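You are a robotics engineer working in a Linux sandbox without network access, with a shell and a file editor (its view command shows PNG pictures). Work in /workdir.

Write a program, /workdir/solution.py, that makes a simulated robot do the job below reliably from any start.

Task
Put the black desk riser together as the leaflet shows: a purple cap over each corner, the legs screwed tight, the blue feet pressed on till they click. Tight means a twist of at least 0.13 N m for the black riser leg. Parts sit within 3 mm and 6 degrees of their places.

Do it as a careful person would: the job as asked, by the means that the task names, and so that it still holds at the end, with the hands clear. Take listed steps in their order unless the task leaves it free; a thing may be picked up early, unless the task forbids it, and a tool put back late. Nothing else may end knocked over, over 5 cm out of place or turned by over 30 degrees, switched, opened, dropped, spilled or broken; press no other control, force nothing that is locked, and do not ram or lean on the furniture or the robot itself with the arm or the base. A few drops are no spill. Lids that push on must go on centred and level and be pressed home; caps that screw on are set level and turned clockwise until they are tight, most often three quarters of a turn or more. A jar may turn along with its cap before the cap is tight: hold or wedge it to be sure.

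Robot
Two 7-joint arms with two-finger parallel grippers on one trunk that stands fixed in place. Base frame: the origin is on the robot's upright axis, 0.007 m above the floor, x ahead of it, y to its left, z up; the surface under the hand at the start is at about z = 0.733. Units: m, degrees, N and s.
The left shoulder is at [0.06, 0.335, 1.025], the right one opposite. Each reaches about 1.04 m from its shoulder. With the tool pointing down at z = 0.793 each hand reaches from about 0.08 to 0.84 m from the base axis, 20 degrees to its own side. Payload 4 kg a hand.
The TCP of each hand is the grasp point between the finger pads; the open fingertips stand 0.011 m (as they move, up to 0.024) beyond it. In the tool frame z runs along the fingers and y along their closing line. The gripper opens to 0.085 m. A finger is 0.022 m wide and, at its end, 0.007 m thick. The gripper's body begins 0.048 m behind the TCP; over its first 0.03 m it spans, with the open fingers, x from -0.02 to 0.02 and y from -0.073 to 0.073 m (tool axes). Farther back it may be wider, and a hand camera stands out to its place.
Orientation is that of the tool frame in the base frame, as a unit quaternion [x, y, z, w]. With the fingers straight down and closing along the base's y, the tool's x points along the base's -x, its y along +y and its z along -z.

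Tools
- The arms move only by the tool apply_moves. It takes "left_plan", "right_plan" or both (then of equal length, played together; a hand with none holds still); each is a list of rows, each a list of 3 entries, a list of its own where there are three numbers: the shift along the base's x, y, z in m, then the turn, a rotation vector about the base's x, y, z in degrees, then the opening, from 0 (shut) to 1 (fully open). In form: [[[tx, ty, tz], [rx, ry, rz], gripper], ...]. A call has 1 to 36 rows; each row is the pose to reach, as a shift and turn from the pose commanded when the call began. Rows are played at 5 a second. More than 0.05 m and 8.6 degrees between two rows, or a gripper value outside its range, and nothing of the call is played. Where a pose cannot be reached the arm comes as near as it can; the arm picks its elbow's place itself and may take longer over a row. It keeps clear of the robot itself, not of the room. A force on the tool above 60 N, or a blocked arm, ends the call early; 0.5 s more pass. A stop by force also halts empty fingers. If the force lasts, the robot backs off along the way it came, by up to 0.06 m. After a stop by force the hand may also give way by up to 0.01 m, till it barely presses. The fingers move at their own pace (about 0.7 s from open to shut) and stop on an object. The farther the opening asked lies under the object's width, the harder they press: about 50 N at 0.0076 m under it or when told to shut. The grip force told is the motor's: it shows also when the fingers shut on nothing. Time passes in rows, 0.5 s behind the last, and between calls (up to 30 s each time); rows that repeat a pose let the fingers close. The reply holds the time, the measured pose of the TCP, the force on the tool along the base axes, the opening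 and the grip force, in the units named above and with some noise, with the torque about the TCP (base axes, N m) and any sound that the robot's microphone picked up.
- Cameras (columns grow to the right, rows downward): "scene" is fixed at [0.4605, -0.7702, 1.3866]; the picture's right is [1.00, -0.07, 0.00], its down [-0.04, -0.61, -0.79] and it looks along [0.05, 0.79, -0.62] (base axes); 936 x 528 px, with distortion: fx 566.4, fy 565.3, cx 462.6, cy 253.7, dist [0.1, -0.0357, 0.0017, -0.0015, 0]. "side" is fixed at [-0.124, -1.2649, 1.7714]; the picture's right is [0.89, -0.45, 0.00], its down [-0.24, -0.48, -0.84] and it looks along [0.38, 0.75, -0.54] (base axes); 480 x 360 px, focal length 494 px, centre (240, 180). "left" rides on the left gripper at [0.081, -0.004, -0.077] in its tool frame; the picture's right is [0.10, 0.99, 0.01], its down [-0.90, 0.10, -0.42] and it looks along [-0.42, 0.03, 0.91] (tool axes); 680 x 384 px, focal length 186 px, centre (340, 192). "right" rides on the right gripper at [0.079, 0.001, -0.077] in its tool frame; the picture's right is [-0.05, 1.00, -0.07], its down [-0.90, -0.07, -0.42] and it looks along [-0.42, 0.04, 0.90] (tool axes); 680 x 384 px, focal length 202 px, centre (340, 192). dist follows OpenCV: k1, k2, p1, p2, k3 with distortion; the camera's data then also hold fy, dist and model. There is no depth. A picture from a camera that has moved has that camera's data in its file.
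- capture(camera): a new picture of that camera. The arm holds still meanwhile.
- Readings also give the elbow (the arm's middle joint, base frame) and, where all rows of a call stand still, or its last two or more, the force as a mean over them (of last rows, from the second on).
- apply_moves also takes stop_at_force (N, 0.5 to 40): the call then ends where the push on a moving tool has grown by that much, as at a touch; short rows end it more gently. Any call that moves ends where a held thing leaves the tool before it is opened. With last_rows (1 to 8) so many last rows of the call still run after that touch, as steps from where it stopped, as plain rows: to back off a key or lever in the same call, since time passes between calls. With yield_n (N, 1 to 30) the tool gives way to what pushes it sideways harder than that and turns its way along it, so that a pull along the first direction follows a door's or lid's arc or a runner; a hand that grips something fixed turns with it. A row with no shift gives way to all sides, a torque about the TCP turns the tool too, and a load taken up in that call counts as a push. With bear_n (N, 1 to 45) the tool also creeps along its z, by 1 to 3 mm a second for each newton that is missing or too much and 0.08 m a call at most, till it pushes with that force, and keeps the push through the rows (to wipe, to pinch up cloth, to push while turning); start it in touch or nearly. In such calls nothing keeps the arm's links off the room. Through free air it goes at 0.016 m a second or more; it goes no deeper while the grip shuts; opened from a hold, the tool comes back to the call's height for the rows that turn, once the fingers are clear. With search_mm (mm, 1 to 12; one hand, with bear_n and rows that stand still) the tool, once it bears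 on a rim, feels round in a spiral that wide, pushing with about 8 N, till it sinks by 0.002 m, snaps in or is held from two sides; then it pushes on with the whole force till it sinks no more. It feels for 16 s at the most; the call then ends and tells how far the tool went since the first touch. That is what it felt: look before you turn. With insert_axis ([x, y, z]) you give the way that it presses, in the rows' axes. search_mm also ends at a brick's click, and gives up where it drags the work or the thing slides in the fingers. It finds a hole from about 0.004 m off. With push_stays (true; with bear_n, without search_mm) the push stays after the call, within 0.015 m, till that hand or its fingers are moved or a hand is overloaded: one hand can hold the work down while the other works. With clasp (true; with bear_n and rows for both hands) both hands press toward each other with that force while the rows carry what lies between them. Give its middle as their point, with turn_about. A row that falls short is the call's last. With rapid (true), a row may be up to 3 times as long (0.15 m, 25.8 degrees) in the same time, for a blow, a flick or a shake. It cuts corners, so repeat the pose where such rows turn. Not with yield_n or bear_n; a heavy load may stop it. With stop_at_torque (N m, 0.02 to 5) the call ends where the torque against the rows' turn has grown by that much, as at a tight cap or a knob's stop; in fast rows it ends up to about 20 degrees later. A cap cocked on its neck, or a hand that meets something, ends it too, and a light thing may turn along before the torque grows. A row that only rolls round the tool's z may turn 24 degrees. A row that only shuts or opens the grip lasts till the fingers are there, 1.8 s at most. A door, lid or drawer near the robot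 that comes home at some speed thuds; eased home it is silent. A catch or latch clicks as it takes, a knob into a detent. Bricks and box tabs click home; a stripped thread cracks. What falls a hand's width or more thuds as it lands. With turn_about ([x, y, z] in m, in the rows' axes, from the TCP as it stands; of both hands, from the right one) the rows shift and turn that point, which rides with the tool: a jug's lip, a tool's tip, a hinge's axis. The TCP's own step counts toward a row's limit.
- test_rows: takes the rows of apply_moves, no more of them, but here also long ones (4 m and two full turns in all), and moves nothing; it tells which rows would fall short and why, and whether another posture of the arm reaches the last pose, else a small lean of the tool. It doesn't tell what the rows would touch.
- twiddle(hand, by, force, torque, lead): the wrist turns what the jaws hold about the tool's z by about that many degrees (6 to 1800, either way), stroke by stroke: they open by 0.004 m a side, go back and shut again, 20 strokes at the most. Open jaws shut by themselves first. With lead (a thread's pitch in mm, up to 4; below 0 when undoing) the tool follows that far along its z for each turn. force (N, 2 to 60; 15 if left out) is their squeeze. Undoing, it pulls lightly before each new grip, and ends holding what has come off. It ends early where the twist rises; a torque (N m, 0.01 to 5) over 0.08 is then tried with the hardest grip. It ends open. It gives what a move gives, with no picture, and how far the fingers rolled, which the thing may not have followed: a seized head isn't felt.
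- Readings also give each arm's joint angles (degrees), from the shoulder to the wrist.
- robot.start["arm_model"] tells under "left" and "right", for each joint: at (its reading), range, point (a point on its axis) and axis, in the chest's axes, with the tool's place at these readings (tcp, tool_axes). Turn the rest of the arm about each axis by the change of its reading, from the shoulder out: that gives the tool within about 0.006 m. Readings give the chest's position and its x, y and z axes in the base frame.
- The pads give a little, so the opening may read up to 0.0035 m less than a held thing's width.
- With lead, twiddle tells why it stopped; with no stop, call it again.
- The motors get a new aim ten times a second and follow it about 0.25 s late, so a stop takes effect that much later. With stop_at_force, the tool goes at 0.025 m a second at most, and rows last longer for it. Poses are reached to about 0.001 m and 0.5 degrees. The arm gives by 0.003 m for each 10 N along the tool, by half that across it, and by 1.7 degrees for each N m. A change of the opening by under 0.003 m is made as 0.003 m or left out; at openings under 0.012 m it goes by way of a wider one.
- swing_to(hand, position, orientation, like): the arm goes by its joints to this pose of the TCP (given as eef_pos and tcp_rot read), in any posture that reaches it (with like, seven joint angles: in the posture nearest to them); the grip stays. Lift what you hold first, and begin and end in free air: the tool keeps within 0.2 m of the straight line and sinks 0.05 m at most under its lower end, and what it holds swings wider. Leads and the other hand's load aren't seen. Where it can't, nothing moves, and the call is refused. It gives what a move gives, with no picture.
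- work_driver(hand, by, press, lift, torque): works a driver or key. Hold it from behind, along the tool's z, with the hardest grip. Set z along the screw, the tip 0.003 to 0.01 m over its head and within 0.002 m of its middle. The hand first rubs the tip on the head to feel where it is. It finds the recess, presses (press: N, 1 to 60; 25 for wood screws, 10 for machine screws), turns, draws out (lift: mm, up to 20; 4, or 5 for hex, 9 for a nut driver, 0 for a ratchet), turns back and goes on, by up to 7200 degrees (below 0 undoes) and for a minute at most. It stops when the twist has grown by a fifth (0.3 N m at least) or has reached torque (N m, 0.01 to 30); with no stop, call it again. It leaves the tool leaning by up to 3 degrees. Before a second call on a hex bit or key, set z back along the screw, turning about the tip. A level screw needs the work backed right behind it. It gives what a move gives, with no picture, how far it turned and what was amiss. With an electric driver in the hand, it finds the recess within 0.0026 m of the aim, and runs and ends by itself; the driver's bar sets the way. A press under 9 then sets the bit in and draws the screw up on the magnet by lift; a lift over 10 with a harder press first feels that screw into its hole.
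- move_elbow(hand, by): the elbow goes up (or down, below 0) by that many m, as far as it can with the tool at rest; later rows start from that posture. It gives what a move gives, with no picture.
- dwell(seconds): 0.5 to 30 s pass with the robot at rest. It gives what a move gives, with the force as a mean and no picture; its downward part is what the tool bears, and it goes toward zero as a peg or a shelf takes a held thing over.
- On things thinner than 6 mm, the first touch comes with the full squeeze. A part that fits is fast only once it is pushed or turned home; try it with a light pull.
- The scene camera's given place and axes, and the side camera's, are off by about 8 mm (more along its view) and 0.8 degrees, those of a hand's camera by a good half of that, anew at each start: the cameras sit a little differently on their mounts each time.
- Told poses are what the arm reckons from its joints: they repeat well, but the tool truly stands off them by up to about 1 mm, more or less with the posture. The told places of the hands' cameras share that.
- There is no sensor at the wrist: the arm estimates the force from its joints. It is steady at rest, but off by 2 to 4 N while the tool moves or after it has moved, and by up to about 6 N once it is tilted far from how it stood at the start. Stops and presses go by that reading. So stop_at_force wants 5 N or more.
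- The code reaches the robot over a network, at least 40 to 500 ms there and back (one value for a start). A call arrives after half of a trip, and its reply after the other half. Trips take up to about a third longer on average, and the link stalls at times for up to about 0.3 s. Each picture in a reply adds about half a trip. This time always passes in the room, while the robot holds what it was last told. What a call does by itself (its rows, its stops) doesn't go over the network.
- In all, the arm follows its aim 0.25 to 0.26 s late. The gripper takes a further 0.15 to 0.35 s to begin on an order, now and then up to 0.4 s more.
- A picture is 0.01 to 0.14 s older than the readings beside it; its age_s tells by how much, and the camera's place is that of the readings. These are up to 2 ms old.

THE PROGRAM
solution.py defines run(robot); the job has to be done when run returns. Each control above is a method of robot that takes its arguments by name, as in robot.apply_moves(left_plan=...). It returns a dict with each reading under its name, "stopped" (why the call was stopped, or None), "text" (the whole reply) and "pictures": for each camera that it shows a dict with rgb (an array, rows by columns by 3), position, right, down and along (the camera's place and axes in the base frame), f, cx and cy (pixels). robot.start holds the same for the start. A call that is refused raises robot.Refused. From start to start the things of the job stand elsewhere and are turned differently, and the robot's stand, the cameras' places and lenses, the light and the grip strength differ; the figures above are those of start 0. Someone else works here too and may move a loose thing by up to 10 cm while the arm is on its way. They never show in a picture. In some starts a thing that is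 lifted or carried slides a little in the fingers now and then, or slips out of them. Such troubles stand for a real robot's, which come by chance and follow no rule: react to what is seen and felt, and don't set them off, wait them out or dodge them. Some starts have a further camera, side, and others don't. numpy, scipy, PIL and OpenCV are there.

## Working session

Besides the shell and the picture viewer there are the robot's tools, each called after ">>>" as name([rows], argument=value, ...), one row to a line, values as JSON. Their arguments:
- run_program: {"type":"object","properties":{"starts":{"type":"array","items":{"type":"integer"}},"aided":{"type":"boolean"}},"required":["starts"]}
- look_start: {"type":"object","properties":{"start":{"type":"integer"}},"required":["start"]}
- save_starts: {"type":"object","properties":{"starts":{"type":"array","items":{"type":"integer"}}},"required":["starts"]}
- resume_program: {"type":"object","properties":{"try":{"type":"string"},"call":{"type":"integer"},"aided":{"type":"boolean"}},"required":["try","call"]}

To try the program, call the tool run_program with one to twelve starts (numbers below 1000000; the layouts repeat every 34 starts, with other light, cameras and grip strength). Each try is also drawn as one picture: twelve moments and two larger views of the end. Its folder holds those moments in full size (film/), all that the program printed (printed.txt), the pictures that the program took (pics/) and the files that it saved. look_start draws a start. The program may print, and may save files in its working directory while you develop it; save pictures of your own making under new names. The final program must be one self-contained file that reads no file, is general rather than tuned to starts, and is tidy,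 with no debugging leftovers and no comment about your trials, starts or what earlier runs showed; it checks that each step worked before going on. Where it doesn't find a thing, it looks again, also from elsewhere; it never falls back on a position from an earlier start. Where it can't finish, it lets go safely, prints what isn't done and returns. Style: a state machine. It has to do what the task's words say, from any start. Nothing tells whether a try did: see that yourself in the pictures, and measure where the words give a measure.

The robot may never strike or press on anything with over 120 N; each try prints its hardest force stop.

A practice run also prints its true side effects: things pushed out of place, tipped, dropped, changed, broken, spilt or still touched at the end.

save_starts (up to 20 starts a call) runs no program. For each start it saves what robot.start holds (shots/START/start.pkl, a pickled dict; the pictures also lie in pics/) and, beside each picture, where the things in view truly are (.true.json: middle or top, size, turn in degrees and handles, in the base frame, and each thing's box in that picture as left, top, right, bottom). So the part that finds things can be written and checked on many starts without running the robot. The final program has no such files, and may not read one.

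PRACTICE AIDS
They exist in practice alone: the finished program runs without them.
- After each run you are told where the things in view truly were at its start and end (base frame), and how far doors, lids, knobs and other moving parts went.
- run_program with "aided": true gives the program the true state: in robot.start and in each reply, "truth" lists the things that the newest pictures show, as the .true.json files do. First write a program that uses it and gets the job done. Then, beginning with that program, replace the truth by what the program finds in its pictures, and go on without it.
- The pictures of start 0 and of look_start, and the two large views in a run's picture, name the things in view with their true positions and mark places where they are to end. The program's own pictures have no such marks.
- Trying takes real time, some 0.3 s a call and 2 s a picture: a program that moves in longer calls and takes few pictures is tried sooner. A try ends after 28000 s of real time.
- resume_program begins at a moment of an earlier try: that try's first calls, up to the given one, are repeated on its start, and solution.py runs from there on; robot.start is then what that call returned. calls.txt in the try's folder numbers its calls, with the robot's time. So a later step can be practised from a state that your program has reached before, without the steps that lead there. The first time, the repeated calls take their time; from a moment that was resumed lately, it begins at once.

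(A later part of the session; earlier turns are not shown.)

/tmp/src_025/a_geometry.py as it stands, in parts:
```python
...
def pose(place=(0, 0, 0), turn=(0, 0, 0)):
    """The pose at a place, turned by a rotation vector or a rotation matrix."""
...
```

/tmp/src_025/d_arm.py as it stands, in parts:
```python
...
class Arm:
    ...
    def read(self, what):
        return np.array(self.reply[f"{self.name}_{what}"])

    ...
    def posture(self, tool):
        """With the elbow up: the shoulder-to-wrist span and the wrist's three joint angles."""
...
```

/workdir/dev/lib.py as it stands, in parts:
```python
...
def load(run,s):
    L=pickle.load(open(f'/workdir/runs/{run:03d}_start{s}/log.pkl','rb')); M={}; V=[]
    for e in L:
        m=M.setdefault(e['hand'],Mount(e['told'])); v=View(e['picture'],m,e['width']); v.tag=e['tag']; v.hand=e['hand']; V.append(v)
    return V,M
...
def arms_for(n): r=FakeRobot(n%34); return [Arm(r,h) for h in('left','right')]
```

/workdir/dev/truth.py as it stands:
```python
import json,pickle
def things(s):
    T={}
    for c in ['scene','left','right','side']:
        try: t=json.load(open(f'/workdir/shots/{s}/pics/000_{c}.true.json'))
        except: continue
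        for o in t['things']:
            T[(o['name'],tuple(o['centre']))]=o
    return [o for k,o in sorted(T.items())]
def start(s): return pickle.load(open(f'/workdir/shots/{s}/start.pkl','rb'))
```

>>> run_program(starts=[2040,2041,2042,2044,2046,2047,2048,2049,2053,2056,2068,2072])

```text
start 2040: the program ran to its end; ended at 1415 s after 759 calls; force stops 0; side effects: none; picture: runs/025_start2040/film.png
truly, at the start (base frame, m): black riser top middle [0.522, -0.029, 0.745], turned -90.0 degrees; purple corner cap middle [0.579, 0.414, 0.748], turned 101.0 degrees; purple corner cap middle [0.744, 0.261, 0.748], turned 105.0 degrees; purple corner cap middle [0.486, 0.423, 0.748], turned -65.0 degrees; purple corner cap middle [0.516, 0.253, 0.757], turned 82.0 degrees; black riser leg middle [0.583, -0.295, 0.804], turned -61.0 degrees; blue foot middle [0.591, 0.324, 0.755], turned -149.0 degrees; black riser leg middle [0.573, -0.416, 0.804], turned 123.0 degrees; blue foot middle [0.384, 0.012, 0.746], turned 126.0 degrees; black riser leg middle [0.502, -0.297, 0.804], turned 28.0 degrees; blue foot middle [0.651, -0.295, 0.755], turned -114.0 degrees; black riser leg middle [0.49, -0.367, 0.804], turned -6.0 degrees; blue foot middle [0.644, -0.37, 0.755], turned 55.0 degrees; corner cap board middle [0.541, 0.273, 0.748], turned -93.0 degrees; leg board middle [0.51, -0.336, 0.743], turned -97.0 degrees; riser leaflet middle [0.882, -0.069, 0.865], turned -84.0 degrees
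truly, at the end (base frame, m): black riser top middle [0.523, -0.025, 0.745], turned -90.0 degrees; purple corner cap middle [0.441, 0.112, 0.749], turned 90.0 degrees; purple corner cap middle [0.606, -0.161, 0.749], turned -91.0 degrees; purple corner cap middle [0.44, -0.161, 0.749], turned 179.0 degrees; purple corner cap middle [0.606, 0.111, 0.749], turned 0.0 degrees; black riser leg middle [0.446, -0.156, 0.811], turned 127.0 degrees; blue foot middle [0.446, 0.107, 0.865], turned 120.0 degrees; black riser leg middle [0.601, 0.106, 0.811], turned -65.0 degrees; blue foot middle [0.601, 0.106, 0.865], turned 116.0 degrees; black riser leg middle [0.601, -0.156, 0.811], turned 127.0 degrees; blue foot middle [0.601, -0.156, 0.865], turned -27.0 degrees; black riser leg middle [0.446, 0.107, 0.811], turned 169.0 degrees; blue foot middle [0.446, -0.156, 0.865], turned 55.0 degrees; leg board middle [0.51, -0.336, 0.743], turned -97.0 degrees
carry: the right arm was stopped in row 11 (right hand): the held thing left the tool; the commanded pose is now the measured one
The foot slipped out of the fingers.
The riser is assembled.

start 2041: the program ran to its end; ended at 1256 s after 767 calls; force stops 0; side effects: none; picture: runs/025_start2041/film.png
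truly, at the start (base frame, m): black riser top middle [0.516, 0.134, 0.757], turned -87.0 degrees; purple corner cap middle [0.333, 0.507, 0.769], turned 103.0 degrees; purple corner cap middle [0.278, 0.431, 0.757], turned 84.0 degrees; purple corner cap middle [0.536, 0.512, 0.768], turned 57.0 degrees; purple corner cap middle [0.332, 0.177, 0.76], turned -168.0 degrees; black riser leg middle [0.531, -0.117, 0.811], turned 98.0 degrees; blue foot middle [0.305, 0.249, 0.758], turned -37.0 degrees; black riser leg middle [0.559, -0.206, 0.811], turned -13.0 degrees; blue foot middle [0.677, 0.434, 0.758], turned 19.0 degrees; black riser leg middle [0.461, -0.127, 0.811], turned -119.0 degrees; blue foot middle [0.698, -0.28, 0.758], turned -63.0 degrees; black riser leg middle [0.489, -0.232, 0.811], turned -34.0 degrees; blue foot middle [0.533, -0.312, 0.758], turned -84.0 degrees; corner cap board middle [0.458, 0.447, 0.76], turned -86.0 degrees; leg board middle [0.499, -0.178, 0.755], turned -72.0 degrees; riser leaflet middle [0.794, 0.172, 0.879], turned -87.0 degrees
truly, at the end (base frame, m): black riser top middle [0.511, 0.135, 0.757], turned -88.0 degrees; purple corner cap middle [0.431, 0.256, 0.761], turned 92.0 degrees; purple corner cap middle [0.58, 0.261, 0.761], turned 2.0 degrees; purple corner cap middle [0.59, 0.015, 0.761], turned -88.0 degrees; purple corner cap middle [0.44, 0.01, 0.761], turned -178.0 degrees; black riser leg middle [0.576, 0.256, 0.817], turned 158.0 degrees; blue foot middle [0.585, 0.019, 0.866], turned -95.0 degrees; black riser leg middle [0.436, 0.251, 0.817], turned -148.0 degrees; blue foot middle [0.576, 0.256, 0.866], turned 21.0 degrees; black riser leg middle [0.585, 0.019, 0.817], turned -78.0 degrees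; blue foot middle [0.445, 0.014, 0.866], turned -95.0 degrees; black riser leg middle [0.445, 0.014, 0.817], turned 134.0 degrees; blue foot middle [0.436, 0.251, 0.866], turned -119.0 degrees; corner cap board middle [0.458, 0.447, 0.76], turned -86.0 degrees
pick_up: the leg is not between the fingers
The leg slipped out of the fingers.
carry: the right arm was stopped in row 8 (right hand): the held thing left the tool; the commanded pose is now the measured one
The foot slipped out of the fingers.
The riser is assembled.

start 2042: the program ran to its end; ended at 1313 s after 788 calls; force stops 0; side effects: none; picture: runs/025_start2042/film.png
truly, at the start (base frame, m): black riser top middle [0.619, -0.001, 0.759], turned -93.0 degrees; purple corner cap middle [0.587, 0.426, 0.761], turned -162.0 degrees; purple corner cap middle [0.461, 0.064, 0.761], turned -82.0 degrees; purple corner cap middle [0.773, 0.227, 0.766], turned 172.0 degrees; purple corner cap middle [0.672, 0.267, 0.77], turned -58.0 degrees; black riser leg middle [0.666, -0.298, 0.816], turned 157.0 degrees; blue foot middle [0.459, 0.36, 0.759], turned -30.0 degrees; black riser leg middle [0.636, -0.401, 0.816], turned 18.0 degrees; blue foot middle [0.702, 0.363, 0.768], turned 38.0 degrees; black riser leg middle [0.59, -0.246, 0.816], turned 146.0 degrees; blue foot middle [0.464, -0.115, 0.759], turned 65.0 degrees; black riser leg middle [0.562, -0.352, 0.816], turned 40.0 degrees; blue foot middle [0.462, -0.436, 0.759], turned 62.0 degrees; corner cap board middle [0.617, 0.278, 0.761], turned -93.0 degrees; leg board middle [0.583, -0.319, 0.756], turned -102.0 degrees
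truly, at the end (base frame, m): black riser top middle [0.623, -0.006, 0.759], turned -93.0 degrees; purple corner cap middle [0.534, -0.133, 0.762], turned 176.0 degrees; purple corner cap middle [0.55, 0.132, 0.762], turned 86.0 degrees; purple corner cap middle [0.695, -0.143, 0.762], turned -94.0 degrees; purple corner cap middle [0.711, 0.121, 0.762], turned -3.0 degrees; black riser leg middle [0.706, 0.117, 0.822], turned -68.0 degrees; blue foot middle [0.555, 0.126, 0.875], turned -124.0 degrees; black riser leg middle [0.555, 0.126, 0.822], turned 122.0 degrees; blue foot middle [0.54, -0.129, 0.875], turned 25.0 degrees; black riser leg middle [0.54, -0.129, 0.822], turned -96.0 degrees; blue foot middle [0.706, 0.117, 0.875], turned 137.0 degrees; black riser leg middle [0.69, -0.138, 0.822], turned 85.0 degrees; blue foot middle [0.69, -0.138, 0.875], turned 149.0 degrees
carry: the left arm was stopped in row 6 (left hand): the held thing left the tool; the commanded pose is now the measured one
The foot slipped out of the fingers.
The riser is assembled.

start 2044: the program ran to its end; ended at 1242 s after 756 calls; force stops 0; side effects: none; picture: runs/025_start2044/film.png
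truly, at the start (base frame, m): black riser top middle [0.543, 0.079, 0.742], turned -90.0 degrees; purple corner cap middle [0.533, 0.377, 0.753], turned -129.0 degrees; purple corner cap middle [0.33, 0.22, 0.744], turned -6.0 degrees; purple corner cap middle [0.49, 0.518, 0.744], turned -64.0 degrees; purple corner cap middle [0.594, 0.319, 0.753], turned 95.0 degrees; black riser leg middle [0.602, -0.183, 0.793], turned -31.0 degrees; blue foot middle [0.37, 0.512, 0.742], turned 105.0 degrees; black riser leg middle [0.653, -0.25, 0.793], turned -130.0 degrees; blue foot middle [0.708, 0.371, 0.742], turned 138.0 degrees; black riser leg middle [0.547, -0.157, 0.793], turned -6.0 degrees; blue foot middle [0.53, -0.319, 0.751], turned -70.0 degrees; black riser leg middle [0.57, -0.252, 0.793], turned -105.0 degrees; blue foot middle [0.467, -0.262, 0.751], turned -67.0 degrees; corner cap board middle [0.465, 0.356, 0.746], turned -72.0 degrees; leg board middle [0.566, -0.224, 0.74], turned -79.0 degrees
truly, at the end (base frame, m): black riser top middle [0.556, 0.086, 0.742], turned -93.0 degrees; purple corner cap middle [0.479, -0.028, 0.745], turned 177.0 degrees; purple corner cap middle [0.634, 0.2, 0.745], turned -3.0 degrees; purple corner cap middle [0.492, 0.207, 0.745], turned 86.0 degrees; purple corner cap middle [0.621, -0.035, 0.745], turned -93.0 degrees; black riser leg middle [0.496, 0.203, 0.799], turned -86.0 degrees; blue foot middle [0.63, 0.195, 0.845], turned 100.0 degrees; black riser leg middle [0.63, 0.195, 0.799], turned 127.0 degrees; blue foot middle [0.496, 0.203, 0.845], turned -75.0 degrees; black riser leg middle [0.617, -0.031, 0.799], turned 135.0 degrees; blue foot middle [0.483, -0.023, 0.845], turned -74.0 degrees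; black riser leg middle [0.483, -0.023, 0.799], turned 115.0 degrees; blue foot middle [0.617, -0.031, 0.845], turned 21.0 degrees; corner cap board middle [0.465, 0.356, 0.746], turned -72.0 degrees
A foot is not where it was.
The riser is assembled.

start 2046: the program ran to its end; ended at 1451 s after 751 calls; force stops 0; side effects: none; picture: runs/025_start2046/film.png
truly, at the start (base frame, m): black riser top middle [0.607, 0.108, 0.75], turned -67.0 degrees; purple corner cap middle [0.62, 0.521, 0.761], turned 57.0 degrees; purple corner cap middle [0.435, 0.318, 0.761], turned -109.0 degrees; purple corner cap middle [0.359, 0.418, 0.756], turned 171.0 degrees; purple corner cap middle [0.463, 0.51, 0.761], turned -139.0 degrees; black riser leg middle [0.661, -0.091, 0.802], turned -43.0 degrees; blue foot middle [0.475, 0.575, 0.75], turned -70.0 degrees; black riser leg middle [0.699, -0.213, 0.802], turned 115.0 degrees; blue foot middle [0.527, 0.348, 0.759], turned -172.0 degrees; black riser leg middle [0.61, -0.137, 0.802], turned -159.0 degrees; blue foot middle [0.619, -0.093, 0.759], turned 83.0 degrees; black riser leg middle [0.636, -0.207, 0.802], turned -114.0 degrees; blue foot middle [0.648, -0.314, 0.75], turned -42.0 degrees; corner cap board middle [0.521, 0.419, 0.752], turned -80.0 degrees; leg board middle [0.625, -0.183, 0.748], turned -66.0 degrees
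truly, at the end (base frame, m): black riser top middle [0.611, 0.108, 0.75], turned -67.0 degrees; purple corner cap middle [0.59, -0.032, 0.753], turned -159.0 degrees; purple corner cap middle [0.632, 0.248, 0.753], turned 23.0 degrees; purple corner cap middle [0.496, 0.192, 0.753], turned 111.0 degrees; purple corner cap middle [0.727, 0.025, 0.753], turned -66.0 degrees; black riser leg middle [0.503, 0.189, 0.808], turned -82.0 degrees; blue foot middle [0.503, 0.189, 0.857], turned -137.0 degrees; black riser leg middle [0.63, 0.242, 0.808], turned 90.0 degrees; blue foot middle [0.63, 0.242, 0.857], turned -150.0 degrees; black riser leg middle [0.72, 0.027, 0.808], turned 135.0 degrees; blue foot middle [0.72, 0.027, 0.857], turned 1.0 degrees; black riser leg middle [0.593, -0.026, 0.808], turned -137.0 degrees; blue foot middle [0.593, -0.026, 0.857], turned -34.0 degrees; corner cap board middle [0.521, 0.419, 0.752], turned -80.0 degrees
The riser is assembled.

start 2047: the program ran to its end; ended at 1319 s after 783 calls; force stops 0; side effects: none; picture: runs/025_start2047/film.png
truly, at the start (base frame, m): black riser top middle [0.594, 0.094, 0.753], turned -74.0 degrees; purple corner cap middle [0.716, 0.509, 0.755], turned -117.0 degrees; purple corner cap middle [0.52, 0.512, 0.756], turned 30.0 degrees; purple corner cap middle [0.761, 0.359, 0.755], turned 121.0 degrees; purple corner cap middle [0.43, 0.452, 0.759], turned 23.0 degrees; black riser leg middle [0.668, -0.153, 0.804], turned -80.0 degrees; blue foot middle [0.533, 0.377, 0.763], turned -85.0 degrees; black riser leg middle [0.652, -0.278, 0.804], turned 145.0 degrees; blue foot middle [0.532, 0.289, 0.763], turned 123.0 degrees; black riser leg middle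 [0.591, -0.156, 0.804], turned -109.0 degrees; blue foot middle [0.442, -0.039, 0.754], turned 89.0 degrees; black riser leg middle [0.577, -0.236, 0.804], turned -54.0 degrees; blue foot middle [0.445, -0.34, 0.754], turned 173.0 degrees; corner cap board middle [0.587, 0.369, 0.757], turned -87.0 degrees; leg board middle [0.592, -0.217, 0.751], turned -89.0 degrees
truly, at the end (base frame, m): black riser top middle [0.602, 0.087, 0.753], turned -75.0 degrees; purple corner cap middle [0.503, 0.181, 0.757], turned 105.0 degrees; purple corner cap middle [0.566, -0.045, 0.757], turned -164.0 degrees; purple corner cap middle [0.703, -0.007, 0.757], turned -74.0 degrees; purple corner cap middle [0.64, 0.22, 0.757], turned 15.0 degrees; black riser leg middle [0.637, 0.214, 0.81], turned -129.0 degrees; blue foot middle [0.637, 0.214, 0.857], turned -68.0 degrees; black riser leg middle [0.508, 0.178, 0.81], turned 141.0 degrees; blue foot middle [0.508, 0.178, 0.857], turned 49.0 degrees; black riser leg middle [0.568, -0.039, 0.81], turned 180.0 degrees; blue foot middle [0.568, -0.039, 0.857], turned 104.0 degrees; black riser leg middle [0.697, -0.004, 0.81], turned -53.0 degrees; blue foot middle [0.697, -0.004, 0.857], turned -82.0 degrees
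carry: the left arm was stopped in row 4 (left hand): the held thing left the tool; the commanded pose is now the measured one
The cap slipped out of the fingers.
The riser is assembled.

start 2048: the program ran to its end; ended at 1194 s after 727 calls; force stops 0; side effects: none; picture: runs/025_start2048/film.png
truly, at the start (base frame, m): black riser top middle [0.625, -0.054, 0.75], turned -78.0 degrees; purple corner cap middle [0.472, 0.256, 0.762], turned -58.0 degrees; purple corner cap middle [0.74, 0.318, 0.752], turned -4.0 degrees; purple corner cap middle [0.729, 0.201, 0.752], turned 154.0 degrees; purple corner cap middle [0.585, 0.295, 0.761], turned 16.0 degrees; black riser leg middle [0.651, -0.281, 0.803], turned -94.0 degrees; blue foot middle [0.44, 0.308, 0.758], turned -80.0 degrees; black riser leg middle [0.674, -0.392, 0.803], turned 24.0 degrees; blue foot middle [0.738, 0.104, 0.75], turned -136.0 degrees; black riser leg middle [0.572, -0.301, 0.803], turned -96.0 degrees; blue foot middle [0.504, -0.491, 0.75], turned 28.0 degrees; black riser leg middle [0.582, -0.398, 0.803], turned 46.0 degrees; blue foot middle [0.561, -0.453, 0.759], turned 148.0 degrees; leg board middle [0.609, -0.347, 0.747], turned -76.0 degrees; corner cap board middle [0.556, 0.225, 0.752], turned -78.0 degrees
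truly, at the end (base frame, m): black riser top middle [0.62, -0.047, 0.75], turned -81.0 degrees; purple corner cap middle [0.528, 0.062, 0.753], turned 99.0 degrees; purple corner cap middle [0.567, -0.18, 0.753], turned -171.0 degrees; purple corner cap middle [0.713, -0.155, 0.753], turned -81.0 degrees; purple corner cap middle [0.673, 0.085, 0.753], turned 8.0 degrees; black riser leg middle [0.571, -0.174, 0.808], turned 157.0 degrees; blue foot middle [0.669, 0.08, 0.857], turned 5.0 degrees; black riser leg middle [0.669, 0.08, 0.808], turned -85.0 degrees; blue foot middle [0.532, 0.058, 0.857], turned -125.0 degrees; black riser leg middle [0.532, 0.058, 0.808], turned 141.0 degrees; blue foot middle [0.571, -0.174, 0.857], turned 39.0 degrees; black riser leg middle [0.708, -0.151, 0.808], turned -168.0 degrees; blue foot middle [0.708, -0.151, 0.857], turned -112.0 degrees
The riser is assembled.

start 2049: the program ran to its end; ended at 1346 s after 774 calls; force stops 0; side effects: none; picture: runs/025_start2049/film.png
truly, at the start (base frame, m): black riser top middle [0.583, -0.034, 0.749], turned -117.0 degrees; purple corner cap middle [0.546, 0.309, 0.762], turned -75.0 degrees; purple corner cap middle [0.431, 0.066, 0.751], turned -27.0 degrees; purple corner cap middle [0.655, 0.376, 0.756], turned -103.0 degrees; purple corner cap middle [0.633, 0.201, 0.762], turned -135.0 degrees; black riser leg middle [0.564, -0.313, 0.802], turned -65.0 degrees; blue foot middle [0.755, 0.279, 0.758], turned -80.0 degrees; black riser leg middle [0.541, -0.389, 0.802], turned -32.0 degrees; blue foot middle [0.807, 0.141, 0.749], turned 51.0 degrees; black riser leg middle [0.503, -0.267, 0.802], turned -6.0 degrees; blue foot middle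 [0.336, -0.343, 0.749], turned 86.0 degrees; black riser leg middle [0.457, -0.372, 0.802], turned -71.0 degrees; blue foot middle [0.653, -0.411, 0.749], turned 155.0 degrees; corner cap board middle [0.622, 0.257, 0.752], turned -95.0 degrees; leg board middle [0.496, -0.33, 0.747], turned -96.0 degrees
truly, at the end (base frame, m): black riser top middle [0.579, -0.033, 0.749], turned -117.0 degrees; purple corner cap middle [0.458, -0.108, 0.752], turned 153.0 degrees; purple corner cap middle [0.701, 0.042, 0.752], turned -27.0 degrees; purple corner cap middle [0.589, -0.175, 0.752], turned -117.0 degrees; purple corner cap middle [0.569, 0.109, 0.752], turned 63.0 degrees; black riser leg middle [0.694, 0.04, 0.807], turned -44.0 degrees; blue foot middle [0.694, 0.04, 0.856], turned -48.0 degrees; black riser leg middle [0.571, 0.103, 0.807], turned 64.0 degrees; blue foot middle [0.571, 0.103, 0.856], turned 164.0 degrees; black riser leg middle [0.587, -0.169, 0.807], turned 77.0 degrees; blue foot middle [0.587, -0.169, 0.856], turned 148.0 degrees; black riser leg middle [0.464, -0.106, 0.807], turned -80.0 degrees; blue foot middle [0.464, -0.106, 0.856], turned 127.0 degrees; leg board middle [0.496, -0.33, 0.747], turned -96.0 degrees
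A foot is not where it was.
The riser is assembled.

start 2053: the program ran to its end; ended at 1379 s after 742 calls; force stops 0; side effects: none; picture: runs/025_start2053/film.png
truly, at the start (base frame, m): black riser top middle [0.629, -0.063, 0.757], turned -95.0 degrees; purple corner cap middle [0.518, 0.361, 0.764], turned -4.0 degrees; purple corner cap middle [0.462, 0.021, 0.76], turned 88.0 degrees; purple corner cap middle [0.69, 0.387, 0.763], turned -91.0 degrees; purple corner cap middle [0.43, 0.181, 0.76], turned -64.0 degrees; black riser leg middle [0.682, -0.31, 0.809], turned 167.0 degrees; blue foot middle [0.725, 0.247, 0.766], turned 118.0 degrees; black riser leg middle [0.687, -0.409, 0.809], turned -28.0 degrees; blue foot middle [0.76, -0.05, 0.758], turned 124.0 degrees; black riser leg middle [0.595, -0.307, 0.809], turned 16.0 degrees; blue foot middle [0.745, -0.343, 0.766], turned -114.0 degrees; black riser leg middle [0.612, -0.4, 0.809], turned -178.0 degrees; blue foot middle [0.443, -0.191, 0.758], turned 177.0 degrees; corner cap board middle [0.605, 0.257, 0.76], turned -95.0 degrees; leg board middle [0.62, -0.353, 0.755], turned -106.0 degrees
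truly, at the end (base frame, m): black riser top middle [0.635, -0.064, 0.757], turned -97.0 degrees; purple corner cap middle [0.577, 0.063, 0.761], turned 84.0 degrees; purple corner cap middle [0.549, -0.174, 0.761], turned 173.0 degrees; purple corner cap middle [0.692, -0.192, 0.761], turned -96.0 degrees; purple corner cap middle [0.721, 0.046, 0.761], turned -7.0 degrees; black riser leg middle [0.554, -0.17, 0.815], turned 92.0 degrees; blue foot middle [0.581, 0.058, 0.863], turned 22.0 degrees; black riser leg middle [0.716, 0.042, 0.815], turned -117.0 degrees; blue foot middle [0.716, 0.042, 0.863], turned 117.0 degrees; black riser leg middle [0.688, -0.186, 0.815], turned -146.0 degrees; blue foot middle [0.554, -0.17, 0.863], turned -121.0 degrees; black riser leg middle [0.581, 0.058, 0.815], turned 93.0 degrees; blue foot middle [0.688, -0.186, 0.863], turned -144.0 degrees
The riser is assembled.

start 2056: the program ran to its end; ended at 1177 s after 704 calls; force stops 0; side effects: none; picture: runs/025_start2056/film.png
truly, at the start (base frame, m): black riser top middle [0.54, 0.129, 0.758], turned -73.0 degrees; purple corner cap middle [0.455, 0.565, 0.761], turned -21.0 degrees; purple corner cap middle [0.334, 0.143, 0.761], turned 127.0 degrees; purple corner cap middle [0.265, 0.454, 0.755], turned 87.0 degrees; purple corner cap middle [0.613, 0.403, 0.761], turned -68.0 degrees; black riser leg middle [0.579, -0.105, 0.814], turned -103.0 degrees; blue foot middle [0.368, 0.554, 0.759], turned 69.0 degrees; black riser leg middle [0.589, -0.19, 0.814], turned 176.0 degrees; blue foot middle [0.285, 0.367, 0.76], turned 95.0 degrees; black riser leg middle [0.513, -0.113, 0.814], turned -94.0 degrees; blue foot middle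 [0.493, -0.238, 0.768], turned 44.0 degrees; black riser leg middle [0.531, -0.189, 0.814], turned 133.0 degrees; blue foot middle [0.37, -0.06, 0.759], turned -39.0 degrees; corner cap board middle [0.441, 0.416, 0.762], turned -83.0 degrees; leg board middle [0.532, -0.161, 0.756], turned -80.0 degrees
truly, at the end (base frame, m): black riser top middle [0.544, 0.124, 0.758], turned -73.0 degrees; purple corner cap middle [0.507, -0.021, 0.762], turned -163.0 degrees; purple corner cap middle [0.58, 0.27, 0.762], turned 17.0 degrees; purple corner cap middle [0.432, 0.224, 0.762], turned 106.0 degrees; purple corner cap middle [0.655, 0.024, 0.762], turned -73.0 degrees; black riser leg middle [0.578, 0.263, 0.82], turned 12.0 degrees; blue foot middle [0.368, 0.554, 0.759], turned 69.0 degrees; black riser leg middle [0.438, 0.221, 0.82], turned -54.0 degrees; blue foot middle [0.285, 0.367, 0.76], turned 95.0 degrees; black riser leg middle [0.649, 0.027, 0.82], turned -72.0 degrees; blue foot middle [0.493, -0.238, 0.768], turned 44.0 degrees; black riser leg middle [0.51, -0.015, 0.82], turned -81.0 degrees; blue foot middle [0.37, -0.06, 0.759], turned -39.0 degrees; corner cap board middle [0.441, 0.416, 0.762], turned -83.0 degrees
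align: the cap is not between the fingers
The cap slipped out of the fingers.
inspect: the left arm did not get where it should
recover: row 1 steps farther than a row can; nothing moved
recover: row 1 steps farther than a row can; nothing moved
recover: row 1 steps farther than a row can; nothing moved
recover: row 1 steps farther than a row can; nothing moved
recover: row 1 steps farther than a row can; nothing moved
recover: row 1 steps farther than a row can; nothing moved
recover: row 1 steps farther than a row can; nothing moved
recover: row 1 steps farther than a row can; nothing moved
recover: row 1 steps farther than a row can; nothing moved
recover: row 1 steps farther than a row can; nothing moved
recover: row 1 steps farther than a row can; nothing moved
recover: row 1 steps farther than a row can; nothing moved
recover: row 1 steps farther than a row can; nothing moved
recover: row 1 steps farther than a row can; nothing moved
recover: row 1 steps farther than a row can; nothing moved
recover: row 1 steps farther than a row can; nothing moved
recover: row 1 steps farther than a row can; nothing moved
recover: row 1 steps farther than a row can; nothing moved
recover: row 1 steps farther than a row can; nothing moved
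recover: row 1 steps farther than a row can; nothing moved
recover: row 1 steps farther than a row can; nothing moved
recover: row 1 steps farther than a row can; nothing moved
recover: row 1 steps farther than a row can; nothing moved
finish: row 1 steps farther than a row can; nothing moved
Not done: 4 corner(s) without a foot

start 2068: the program ran to its end; ended at 1338 s after 756 calls; force stops 0; side effects: none; picture: runs/025_start2068/film.png
truly, at the start (base frame, m): black riser top middle [0.635, 0.075, 0.753], turned -82.0 degrees; purple corner cap middle [0.564, 0.361, 0.765], turned -162.0 degrees; purple corner cap middle [0.787, 0.396, 0.761], turned -18.0 degrees; purple corner cap middle [0.616, 0.48, 0.759], turned -85.0 degrees; purple corner cap middle [0.71, 0.492, 0.76], turned 83.0 degrees; black riser leg middle [0.721, -0.16, 0.811], turned 162.0 degrees; blue foot middle [0.769, 0.308, 0.763], turned -113.0 degrees; black riser leg middle [0.721, -0.267, 0.811], turned 178.0 degrees; blue foot middle [0.703, 0.343, 0.763], turned -114.0 degrees; black riser leg middle [0.641, -0.177, 0.811], turned -71.0 degrees; blue foot middle [0.805, -0.24, 0.754], turned -93.0 degrees; black riser leg middle [0.639, -0.268, 0.811], turned 62.0 degrees; blue foot middle [0.813, -0.136, 0.755], turned 102.0 degrees; leg board middle [0.644, -0.239, 0.751], turned -81.0 degrees; corner cap board middle [0.632, 0.373, 0.755], turned -78.0 degrees
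truly, at the end (base frame, m): black riser top middle [0.636, 0.076, 0.753], turned -83.0 degrees; purple corner cap middle [0.54, 0.196, 0.757], turned 97.0 degrees; purple corner cap middle [0.733, -0.045, 0.757], turned -82.0 degrees; purple corner cap middle [0.573, -0.066, 0.757], turned -172.0 degrees; purple corner cap middle [0.698, 0.217, 0.757], turned 8.0 degrees; black riser leg middle [0.694, 0.211, 0.817], turned 76.0 degrees; blue foot middle [0.545, 0.192, 0.87], turned 165.0 degrees; black riser leg middle [0.545, 0.192, 0.817], turned 91.0 degrees; blue foot middle [0.694, 0.211, 0.87], turned -106.0 degrees; black riser leg middle [0.578, -0.06, 0.817], turned 115.0 degrees; blue foot middle [0.578, -0.06, 0.87], turned -86.0 degrees; black riser leg middle [0.727, -0.041, 0.817], turned -51.0 degrees; blue foot middle [0.727, -0.041, 0.87], turned -19.0 degrees
The riser is assembled.

start 2072: the program ran to its end; ended at 1449 s after 799 calls; force stops 0; side effects: none; picture: runs/025_start2072/film.png
truly, at the start (base frame, m): black riser top middle [0.617, -0.147, 0.745], turned -94.0 degrees; purple corner cap middle [0.722, 0.045, 0.752], turned 154.0 degrees; purple corner cap middle [0.503, 0.174, 0.751], turned 72.0 degrees; purple corner cap middle [0.668, 0.175, 0.757], turned 106.0 degrees; purple corner cap middle [0.576, 0.273, 0.747], turned -62.0 degrees; black riser leg middle [0.663, -0.388, 0.799], turned 144.0 degrees; blue foot middle [0.606, 0.042, 0.754], turned 9.0 degrees; black riser leg middle [0.646, -0.524, 0.799], turned 122.0 degrees; blue foot middle [0.734, 0.27, 0.745], turned -134.0 degrees; black riser leg middle [0.566, -0.391, 0.799], turned -30.0 degrees; blue foot middle [0.748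, -0.372, 0.746], turned -90.0 degrees; black riser leg middle [0.584, -0.501, 0.799], turned 116.0 degrees; blue foot middle [0.43, -0.295, 0.745], turned -62.0 degrees; leg board middle [0.582, -0.455, 0.743], turned -92.0 degrees; corner cap board middle [0.66, 0.124, 0.747], turned -94.0 degrees
truly, at the end (base frame, m): black riser top middle [0.628, -0.148, 0.745], turned -96.0 degrees; purple corner cap middle [0.692, -0.28, 0.748], turned -95.0 degrees; purple corner cap middle [0.564, -0.016, 0.748], turned 84.0 degrees; purple corner cap middle [0.54, -0.265, 0.748], turned 173.0 degrees; purple corner cap middle [0.715, -0.031, 0.748], turned -6.0 degrees; black riser leg middle [0.545, -0.261, 0.805], turned 1.0 degrees; blue foot middle [0.569, -0.021, 0.855], turned -146.0 degrees; black riser leg middle [0.711, -0.035, 0.805], turned -30.0 degrees; blue foot middle [0.545, -0.261, 0.855], turned 101.0 degrees; black riser leg middle [0.687, -0.275, 0.805], turned 100.0 degrees; blue foot middle [0.711, -0.035, 0.855], turned 153.0 degrees; black riser leg middle [0.569, -0.021, 0.805], turned -42.0 degrees; blue foot middle [0.687, -0.275, 0.855], turned 82.0 degrees
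A foot is not where it was.
The riser is assembled.
```

```bash
cd /workdir && grep -n TROUBLE runs/025_start2056/dev.txt | head -4; n=$(grep -n "did not get where" runs/025_start2056/dev.txt | head -1 | cut -d: -f1); sed -n "$((n-22)),$((n+8))p" runs/025_start2056/dev.txt | cut -c1-420; tail -12 runs/025_start2056/calls.txt | cut -c1-200; cat dev/tr.py
```

```text
103:   TROUBLE Trouble('the cap is not between the fingers')
312:   TROUBLE Trouble('the left arm did not get where it should')
316:   TROUBLE Refused('row 1 steps farther than a row can; nothing moved')
320:   TROUBLE Refused('row 1 steps farther than a row can; nothing moved')
    stroke left lean 1 n 15 sq 5.4 grip 36 push 27.7 Fz 27.3 lag 16.4 off [2.  0.7] T 0.13 turns 0.8
    stroke left lean 1 n 15 sq 5.4 grip 36 push 28.8 Fz 27.9 lag 17.0 off [0.1 0.9] T -0.05 turns 1.5
    stroke left lean 1 n 15 sq 5.4 grip 36 push 29.7 Fz 26.3 lag 17.6 off [1.5 0.4] T -0.04 turns 2.1
    stroke left lean 1 n 15 sq 5.4 grip 37 push 28.0 Fz 29.7 lag 16.5 off [-0.2  0.6] T -0.04 turns 2.7
    stroke left lean 1 n 15 sq 5.4 grip 36 push 26.2 Fz 26.3 lag 15.5 off [1.1 0.2] T -0.08 turns 3.3
    stroke left lean 0 n 15 sq 5.4 grip 36 push 16.7 Fz 16.1 lag 9.8 off [-1.2 -1.8] T 0.14 turns 4.0
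try_leg leg call 580 t 1058 real 1820
    stroke left lean 0 n 1 sq 5.4 grip 36 push 26.5 Fz 24.9 lag 15.7 off [-0.4  0.3] T 0.00 turns 4.2
    stroke left lean 0 n 6 sq 5.4 grip 36 push 13.0 Fz 13.5 lag 7.7 off [-1.7 -3. ] T 0.08 turns 4.2
leave_leg leg call 586 t 1067 real 1851
      elbow
verify leg call 594 t 1082 real 1876
    top moved [ 0.7 -0.3 -0.1] -0.4
    refine 1 q0.69 [-0.  -0.4  0.4] 
    seat 
choose leg call 598 t 1089 real 1881
inspect foot call 598 t 1089 real 1881
      elbow
    recognise q0.93 [299.6 367.3 760.7] tilt 90 
      elbow
      ! apply_moves ["left hand out of reach, approached as far as the arm can: row 2 (row 2: the arm would meet the robot's body; short by 0.01 m and 4.0 degrees)"]
      elbow
   TROUBLE Trouble('the left arm did not get where it should')
recover foot call 608 t 1104 real 1892
      ! apply_moves ["left hand out of reach, approached as far as the arm can: row 1 (row 1: the arm would meet the robot's body; short by 0.014 m and 0.0 degrees)"]
      ! apply_moves ["left hand out of reach, approached as far as the arm can: row 1 (row 1: the arm would meet the robot's body; short by 0.039 m and 0.0 degrees)"]
   TROUBLE Refused('row 1 steps farther than a row can; nothing moved')
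recover foot call 611 t 1106 real 1895
      ! apply_moves ["left hand out of reach, approached as far as the arm can: row 1 (row 1: the arm would meet the robot's body; short by 0.018 m and 0.0 degrees)"]
      ! apply_moves ["left hand out of reach, approached as far as the arm can: row 1 (row 1: the arm would meet the robot's body; short by 0.039 m and 0.0 degrees)"]
   TROUBLE Refused('row 1 steps farther than a row can; nothing moved')
669 1165.5 s apply_moves
670 1166.6 s apply_moves
671 1167.5 s apply_moves
672 1168.7 s apply_moves
673 1169.6 s apply_moves
674 1170.6 s apply_moves
675 1171.7 s apply_moves
676 1172.6 s apply_moves
677 1173.5 s apply_moves
678 1174.7 s apply_moves
679 1175.6 s apply_moves
680 1176.5 s apply_moves
# tr.py RUN START HAND FROM TO : readings per call
exec(open('/workdir/dev/lib.py').read())
run,s,h,a,b=int(sys.argv[1]),int(sys.argv[2]),sys.argv[3],int(sys.argv[4]),int(sys.argv[5])
np.set_printoptions(precision=1)
for r in pickle.load(open(f'/workdir/runs/{run:03d}_start{s}/trace.pkl','rb')):
    if a<=r['call']<=b:
        R=Rotation.from_quat(r[h+'_tcp_rot']).as_matrix(); k=r['args']; rows=k.get('left_plan') or k.get('right_plan') or []
        print(r['call'],r['state'],r['name'][:6],[x[0] for x in k if 'plan' in x],len(rows),'t%.1f'%r['t'],np.array(r[h+'_eef_pos'])*1000,'lean %.0f yaw %.0f'%(np.degrees(np.arccos(-R[2,2])),heading(R[:,0])),'F',np.array(r[h+'_ft_force']),'w %.1f g %.0f'%(r[h+'_width']*1000,r[h+'_grip_force']),(r['stopped'] or '')[:70])
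```

View /workdir/runs/025_start2056/film.png

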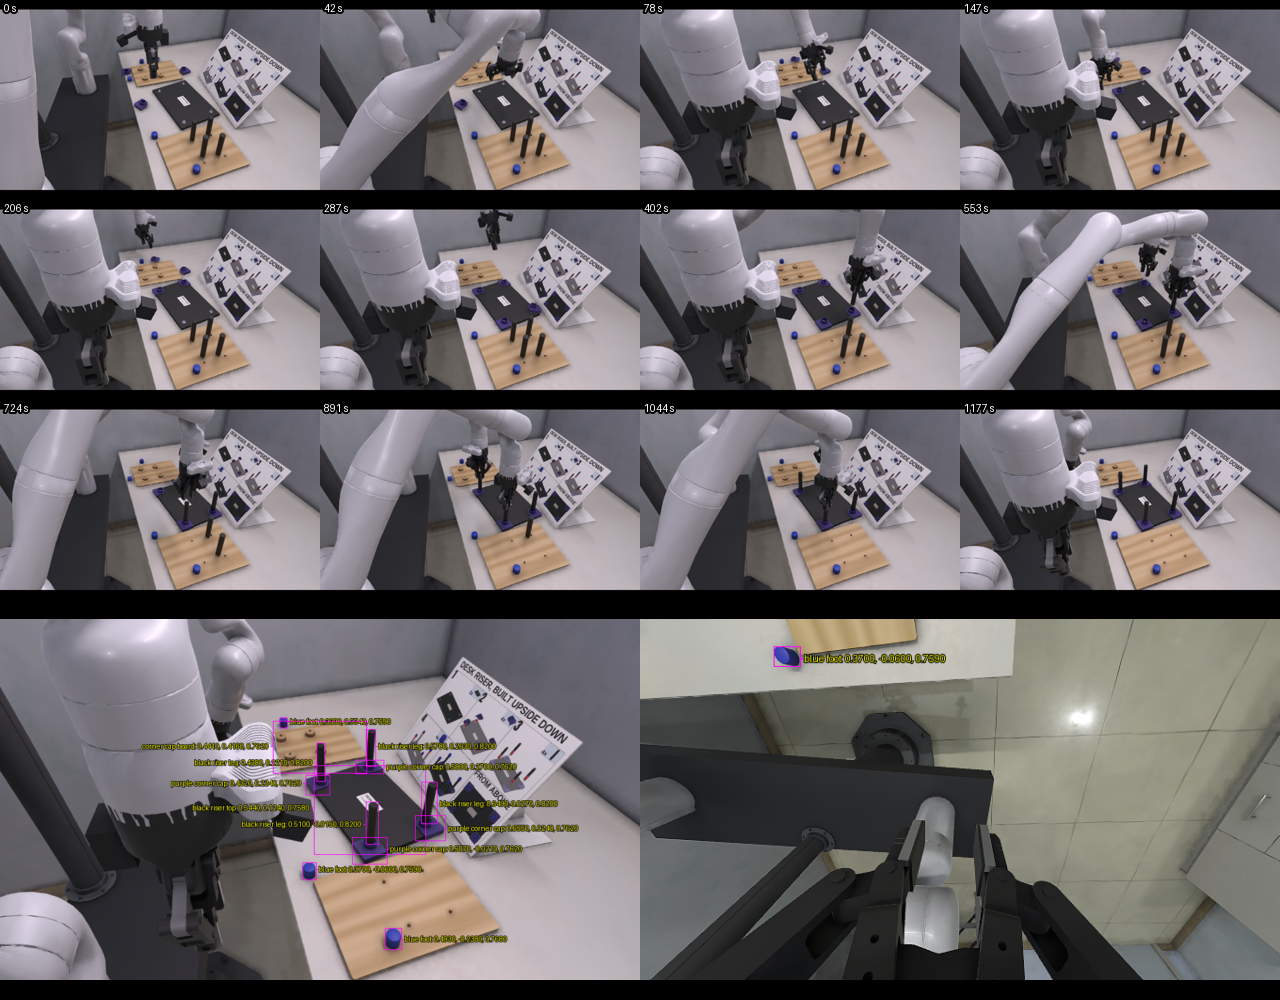

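```bash
cd /workdir && python3 dev/tr.py 25 2056 left 598 614; cat > /tmp/t.py <<'EOF'
exec(open('/workdir/dev/lib.py').read())
np.set_printoptions(precision=3)
A=arms_for(2056)[0]
print(A.shoulder)
for r in pickle.load(open('/workdir/runs/025_start2056/trace.pkl','rb')):
    if 598<=r['call']<=614:
        T=pose(r['left_eef_pos'],Rotation.from_quat(r['left_tcp_rot']).as_matrix())
        print(r['call'],r['left_joint angles'],r['left_elbow'],np.array(A.posture(T)), 'z',T[:3,2], (r['args'].get('left_plan') or [0])[-1])
EOF
python3 /tmp/t.py | cut -c1-330; grep -h "meet the robot" runs/0*/dev.txt | wc -l;  grep -l "meet the robot" runs/0*/dev.txt; grep -c "out of reach" runs/02[0-5]*/dev.txt | grep -v ":0"
```

```text
599 inspect apply_ ['l'] 12 t1092.1 [286.3 427.2 914.1] lean 5 yaw 8 F [-2.4  1.2 -0.9] w 70.0 g 0 
600 inspect move_e [] 0 t1093.1 [286.3 427.1 913.9] lean 5 yaw 8 F [-2.1  1.3 -0.3] w 70.0 g 0 
601 inspect apply_ ['l'] 3 t1094.4 [285.6 427.1 849.9] lean 5 yaw 8 F [ 1.5  1.4 -0.4] w 70.0 g 0 
603 inspect apply_ ['l'] 7 t1096.8 [302.5 307.4 850.8] lean 5 yaw 8 F [-3.   4.4  2.1] w 70.0 g 0 
605 inspect apply_ ['l'] 7 t1099.6 [188.5 312.5 850.8] lean 28 yaw 47 F [ 0.4  1.2 -1.7] w 70.0 g 0 
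606 inspect move_e [] 0 t1100.9 [188.8 312.7 850.5] lean 28 yaw 46 F [ 0.1  2.9 -2.7] w 70.0 g 0 
607 inspect apply_ ['l'] 5 t1102.0 [160.  313.7 851.3] lean 35 yaw 55 F [-1.5  3.2 -1.2] w 70.0 g 0 
608 inspect move_e [] 0 t1103.5 [160.3 313.8 851. ] lean 35 yaw 55 F [-1.6  2.5 -1.1] w 70.0 g 0 
609 recover apply_ ['l'] 1 t1104.4 [160.2 313.8 851. ] lean 35 yaw 55 F [-1.6  2.4 -1. ] w 70.0 g 0 
610 recover apply_ ['l'] 3 t1105.3 [159.9 313.7 855.4] lean 34 yaw 55 F [-1.1  3.8 -1.1] w 70.0 g 0 
611 recover apply_ ['l'] 11 t1106.3 [159.8 313.8 855.3] lean 34 yaw 55 F [-1.2  3.7 -1.1] w 70.0 g 0 
612 recover apply_ ['l'] 1 t1107.4 [159.9 313.8 855.3] lean 34 yaw 55 F [-1.2  3.7 -1.1] w 70.0 g 0 
613 recover apply_ ['l'] 3 t1108.3 [159.9 313.8 855.3] lean 34 yaw 55 F [-1.2  3.6 -1.1] w 70.0 g 0 
614 recover apply_ ['l'] 11 t1109.3 [159.9 313.8 855.3] lean 34 yaw 55 F [-1.2  3.8 -1. ] w 70.0 g 0 
[0.061 0.335 1.025]
599 [0.7, 6.6, 25.1, 128.5, -1.7, 50.6, 17.6] [0.111, 0.335, 1.4422] [  0.335   1.502  50.487 -11.826] z [-0.089 -0.012 -0.996] [[-0.25098866823724536, 0.19910738773302095, -0.03932251905725914], [0.3107022553373005, 20.17820710225802, 15.460506319334366], 0.823529411764706]
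600 [0.7, 6.5, 25.1, 128.6, -1.7, 50.4, 17.7] [0.1109, 0.335, 1.443] [  0.334   1.465  50.327 -11.867] z [-0.087 -0.012 -0.996] 0
601 [-2.9, 16.2, 23.2, 134.7, -8.2, 35.6, 24.6] [0.1789, 0.3421, 1.4279] [  0.301   2.02   35.11  -11.161] z [-0.089 -0.012 -0.996] [[-0.0003886682372453154, -0.0002926122669790199, -0.06343854954887396], [0.002314448500145899, -0.05376166496676542, 0.08464778911018002], 0.823529411764706]
603 [20.7, 15.5, 20.1, 135.0, -9.8, 35.7, -0.7] [0.169, 0.2949, 1.4301] [ 0.301 -1.41  35.142 12.262] z [-0.086 -0.006 -0.996] [[0.01701709547141722, -0.11912407888634857, 0.0005614504511260998], [0.010299434202096381, -0.16791691307182452, 0.08499268904939909], 0.823529411764706]
605 [58.9, 24.0, 40.0, 139.6, -3.0, 47.1, -62.4] [0.156, 0.184, 1.4069] [ 0.28  10.657 48.4   85.348] z [-0.326  0.343 -0.881] [[-0.11402038137610704, 0.00489129085883655, 0.0], [28.120163623208825, 7.861418807236506, 36.93019021254863], 0.823529411764706]
606 [51.0, 22.4, 29.5, 139.2, 1.2, 46.9, -68.6] [0.1669, 0.207, 1.4128] [ 0.28  10.662 48.393 85.104] z [-0.328  0.342 -0.881] 0
607 [56.4, 26.4, 30.9, 139.9, -1.2, 49.7, -80.1] [0.1699, 0.1749, 1.4001] [ 0.278  8.989 51.014 98.654] z [-0.392  0.411 -0.823] [[-0.043078024392147196, 0.0014255249309002571, -0.007038558517004967], [12.912360031953481, 0.27195728910350475, 12.185889585086105], 0.823529411764706]
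608 [46.6, 25.0, 18.0, 139.5, 3.7, 49.8, -88.0] [0.1871, 0.2031, 1.4048] [ 0.278  9.013 50.977 98.738] z [-0.392  0.411 -0.823] 0
609 [46.7, 25.0, 18.1, 139.5, 3.7, 49.8, -88.0] [0.1871, 0.2031, 1.4048] [ 0.278  9.005 50.968 98.744] z [-0.392  0.411 -0.823] [[0.0, 0.0, 0.0], [0.0, 0.0, 0.0], 0.823529411764706]
610 [46.9, 24.0, 18.2, 139.3, 3.9, 50.8, -88.2] [0.1819, 0.208, 1.408] [ 0.278  8.877 51.907 98.604] z [-0.389  0.41  -0.825] [[0.0, 0.0, 0.05500000000000005], [0.0, 0.0, 0.0], 0.823529411764706]
611 [46.8, 24.1, 18.2, 139.3, 3.9, 50.8, -88.1] [0.1829, 0.2069, 1.4079] [ 0.278  8.886 51.867 98.61 ] z [-0.389  0.41  -0.825] [[0.14160973571732166, -0.12748912497135623, 0.1572633917666505], [-24.823092450947662, -5.981423107529667, -38.295912436731435], 0.823529411764706]
612 [46.8, 24.0, 18.2, 139.3, 3.9, 50.8, -88.1] [0.1829, 0.2069, 1.4079] [ 0.278  8.894 51.875 98.604] z [-0.389  0.41  -0.825] [[0.0, 0.0, 0.0], [0.0, 0.0, 0.0], 0.823529411764706]
613 [46.8, 24.1, 18.2, 139.3, 3.9, 50.8, -88.1] [0.1829, 0.2069, 1.4079] [ 0.278  8.894 51.875 98.604] z [-0.389  0.41  -0.825] [[0.0, 0.0, 0.05500000000000005], [0.0, 0.0, 0.0], 0.823529411764706]
614 [46.8, 24.1, 18.2, 139.3, 3.9, 50.8, -88.1] [0.1829, 0.2069, 1.4079] [ 0.278  8.894 51.875 98.604] z [-0.389  0.41  -0.825] [[0.18174635177075488, -0.03594735649962466, 0.1573633917666506], [-24.823092450947662, -5.981423107529671, -38.295912436731435], 0.823529411764706]
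49
runs/025_start2056/dev.txt
runs/023_start1035/dev.txt:2
runs/025_start2056/dev.txt:49
```

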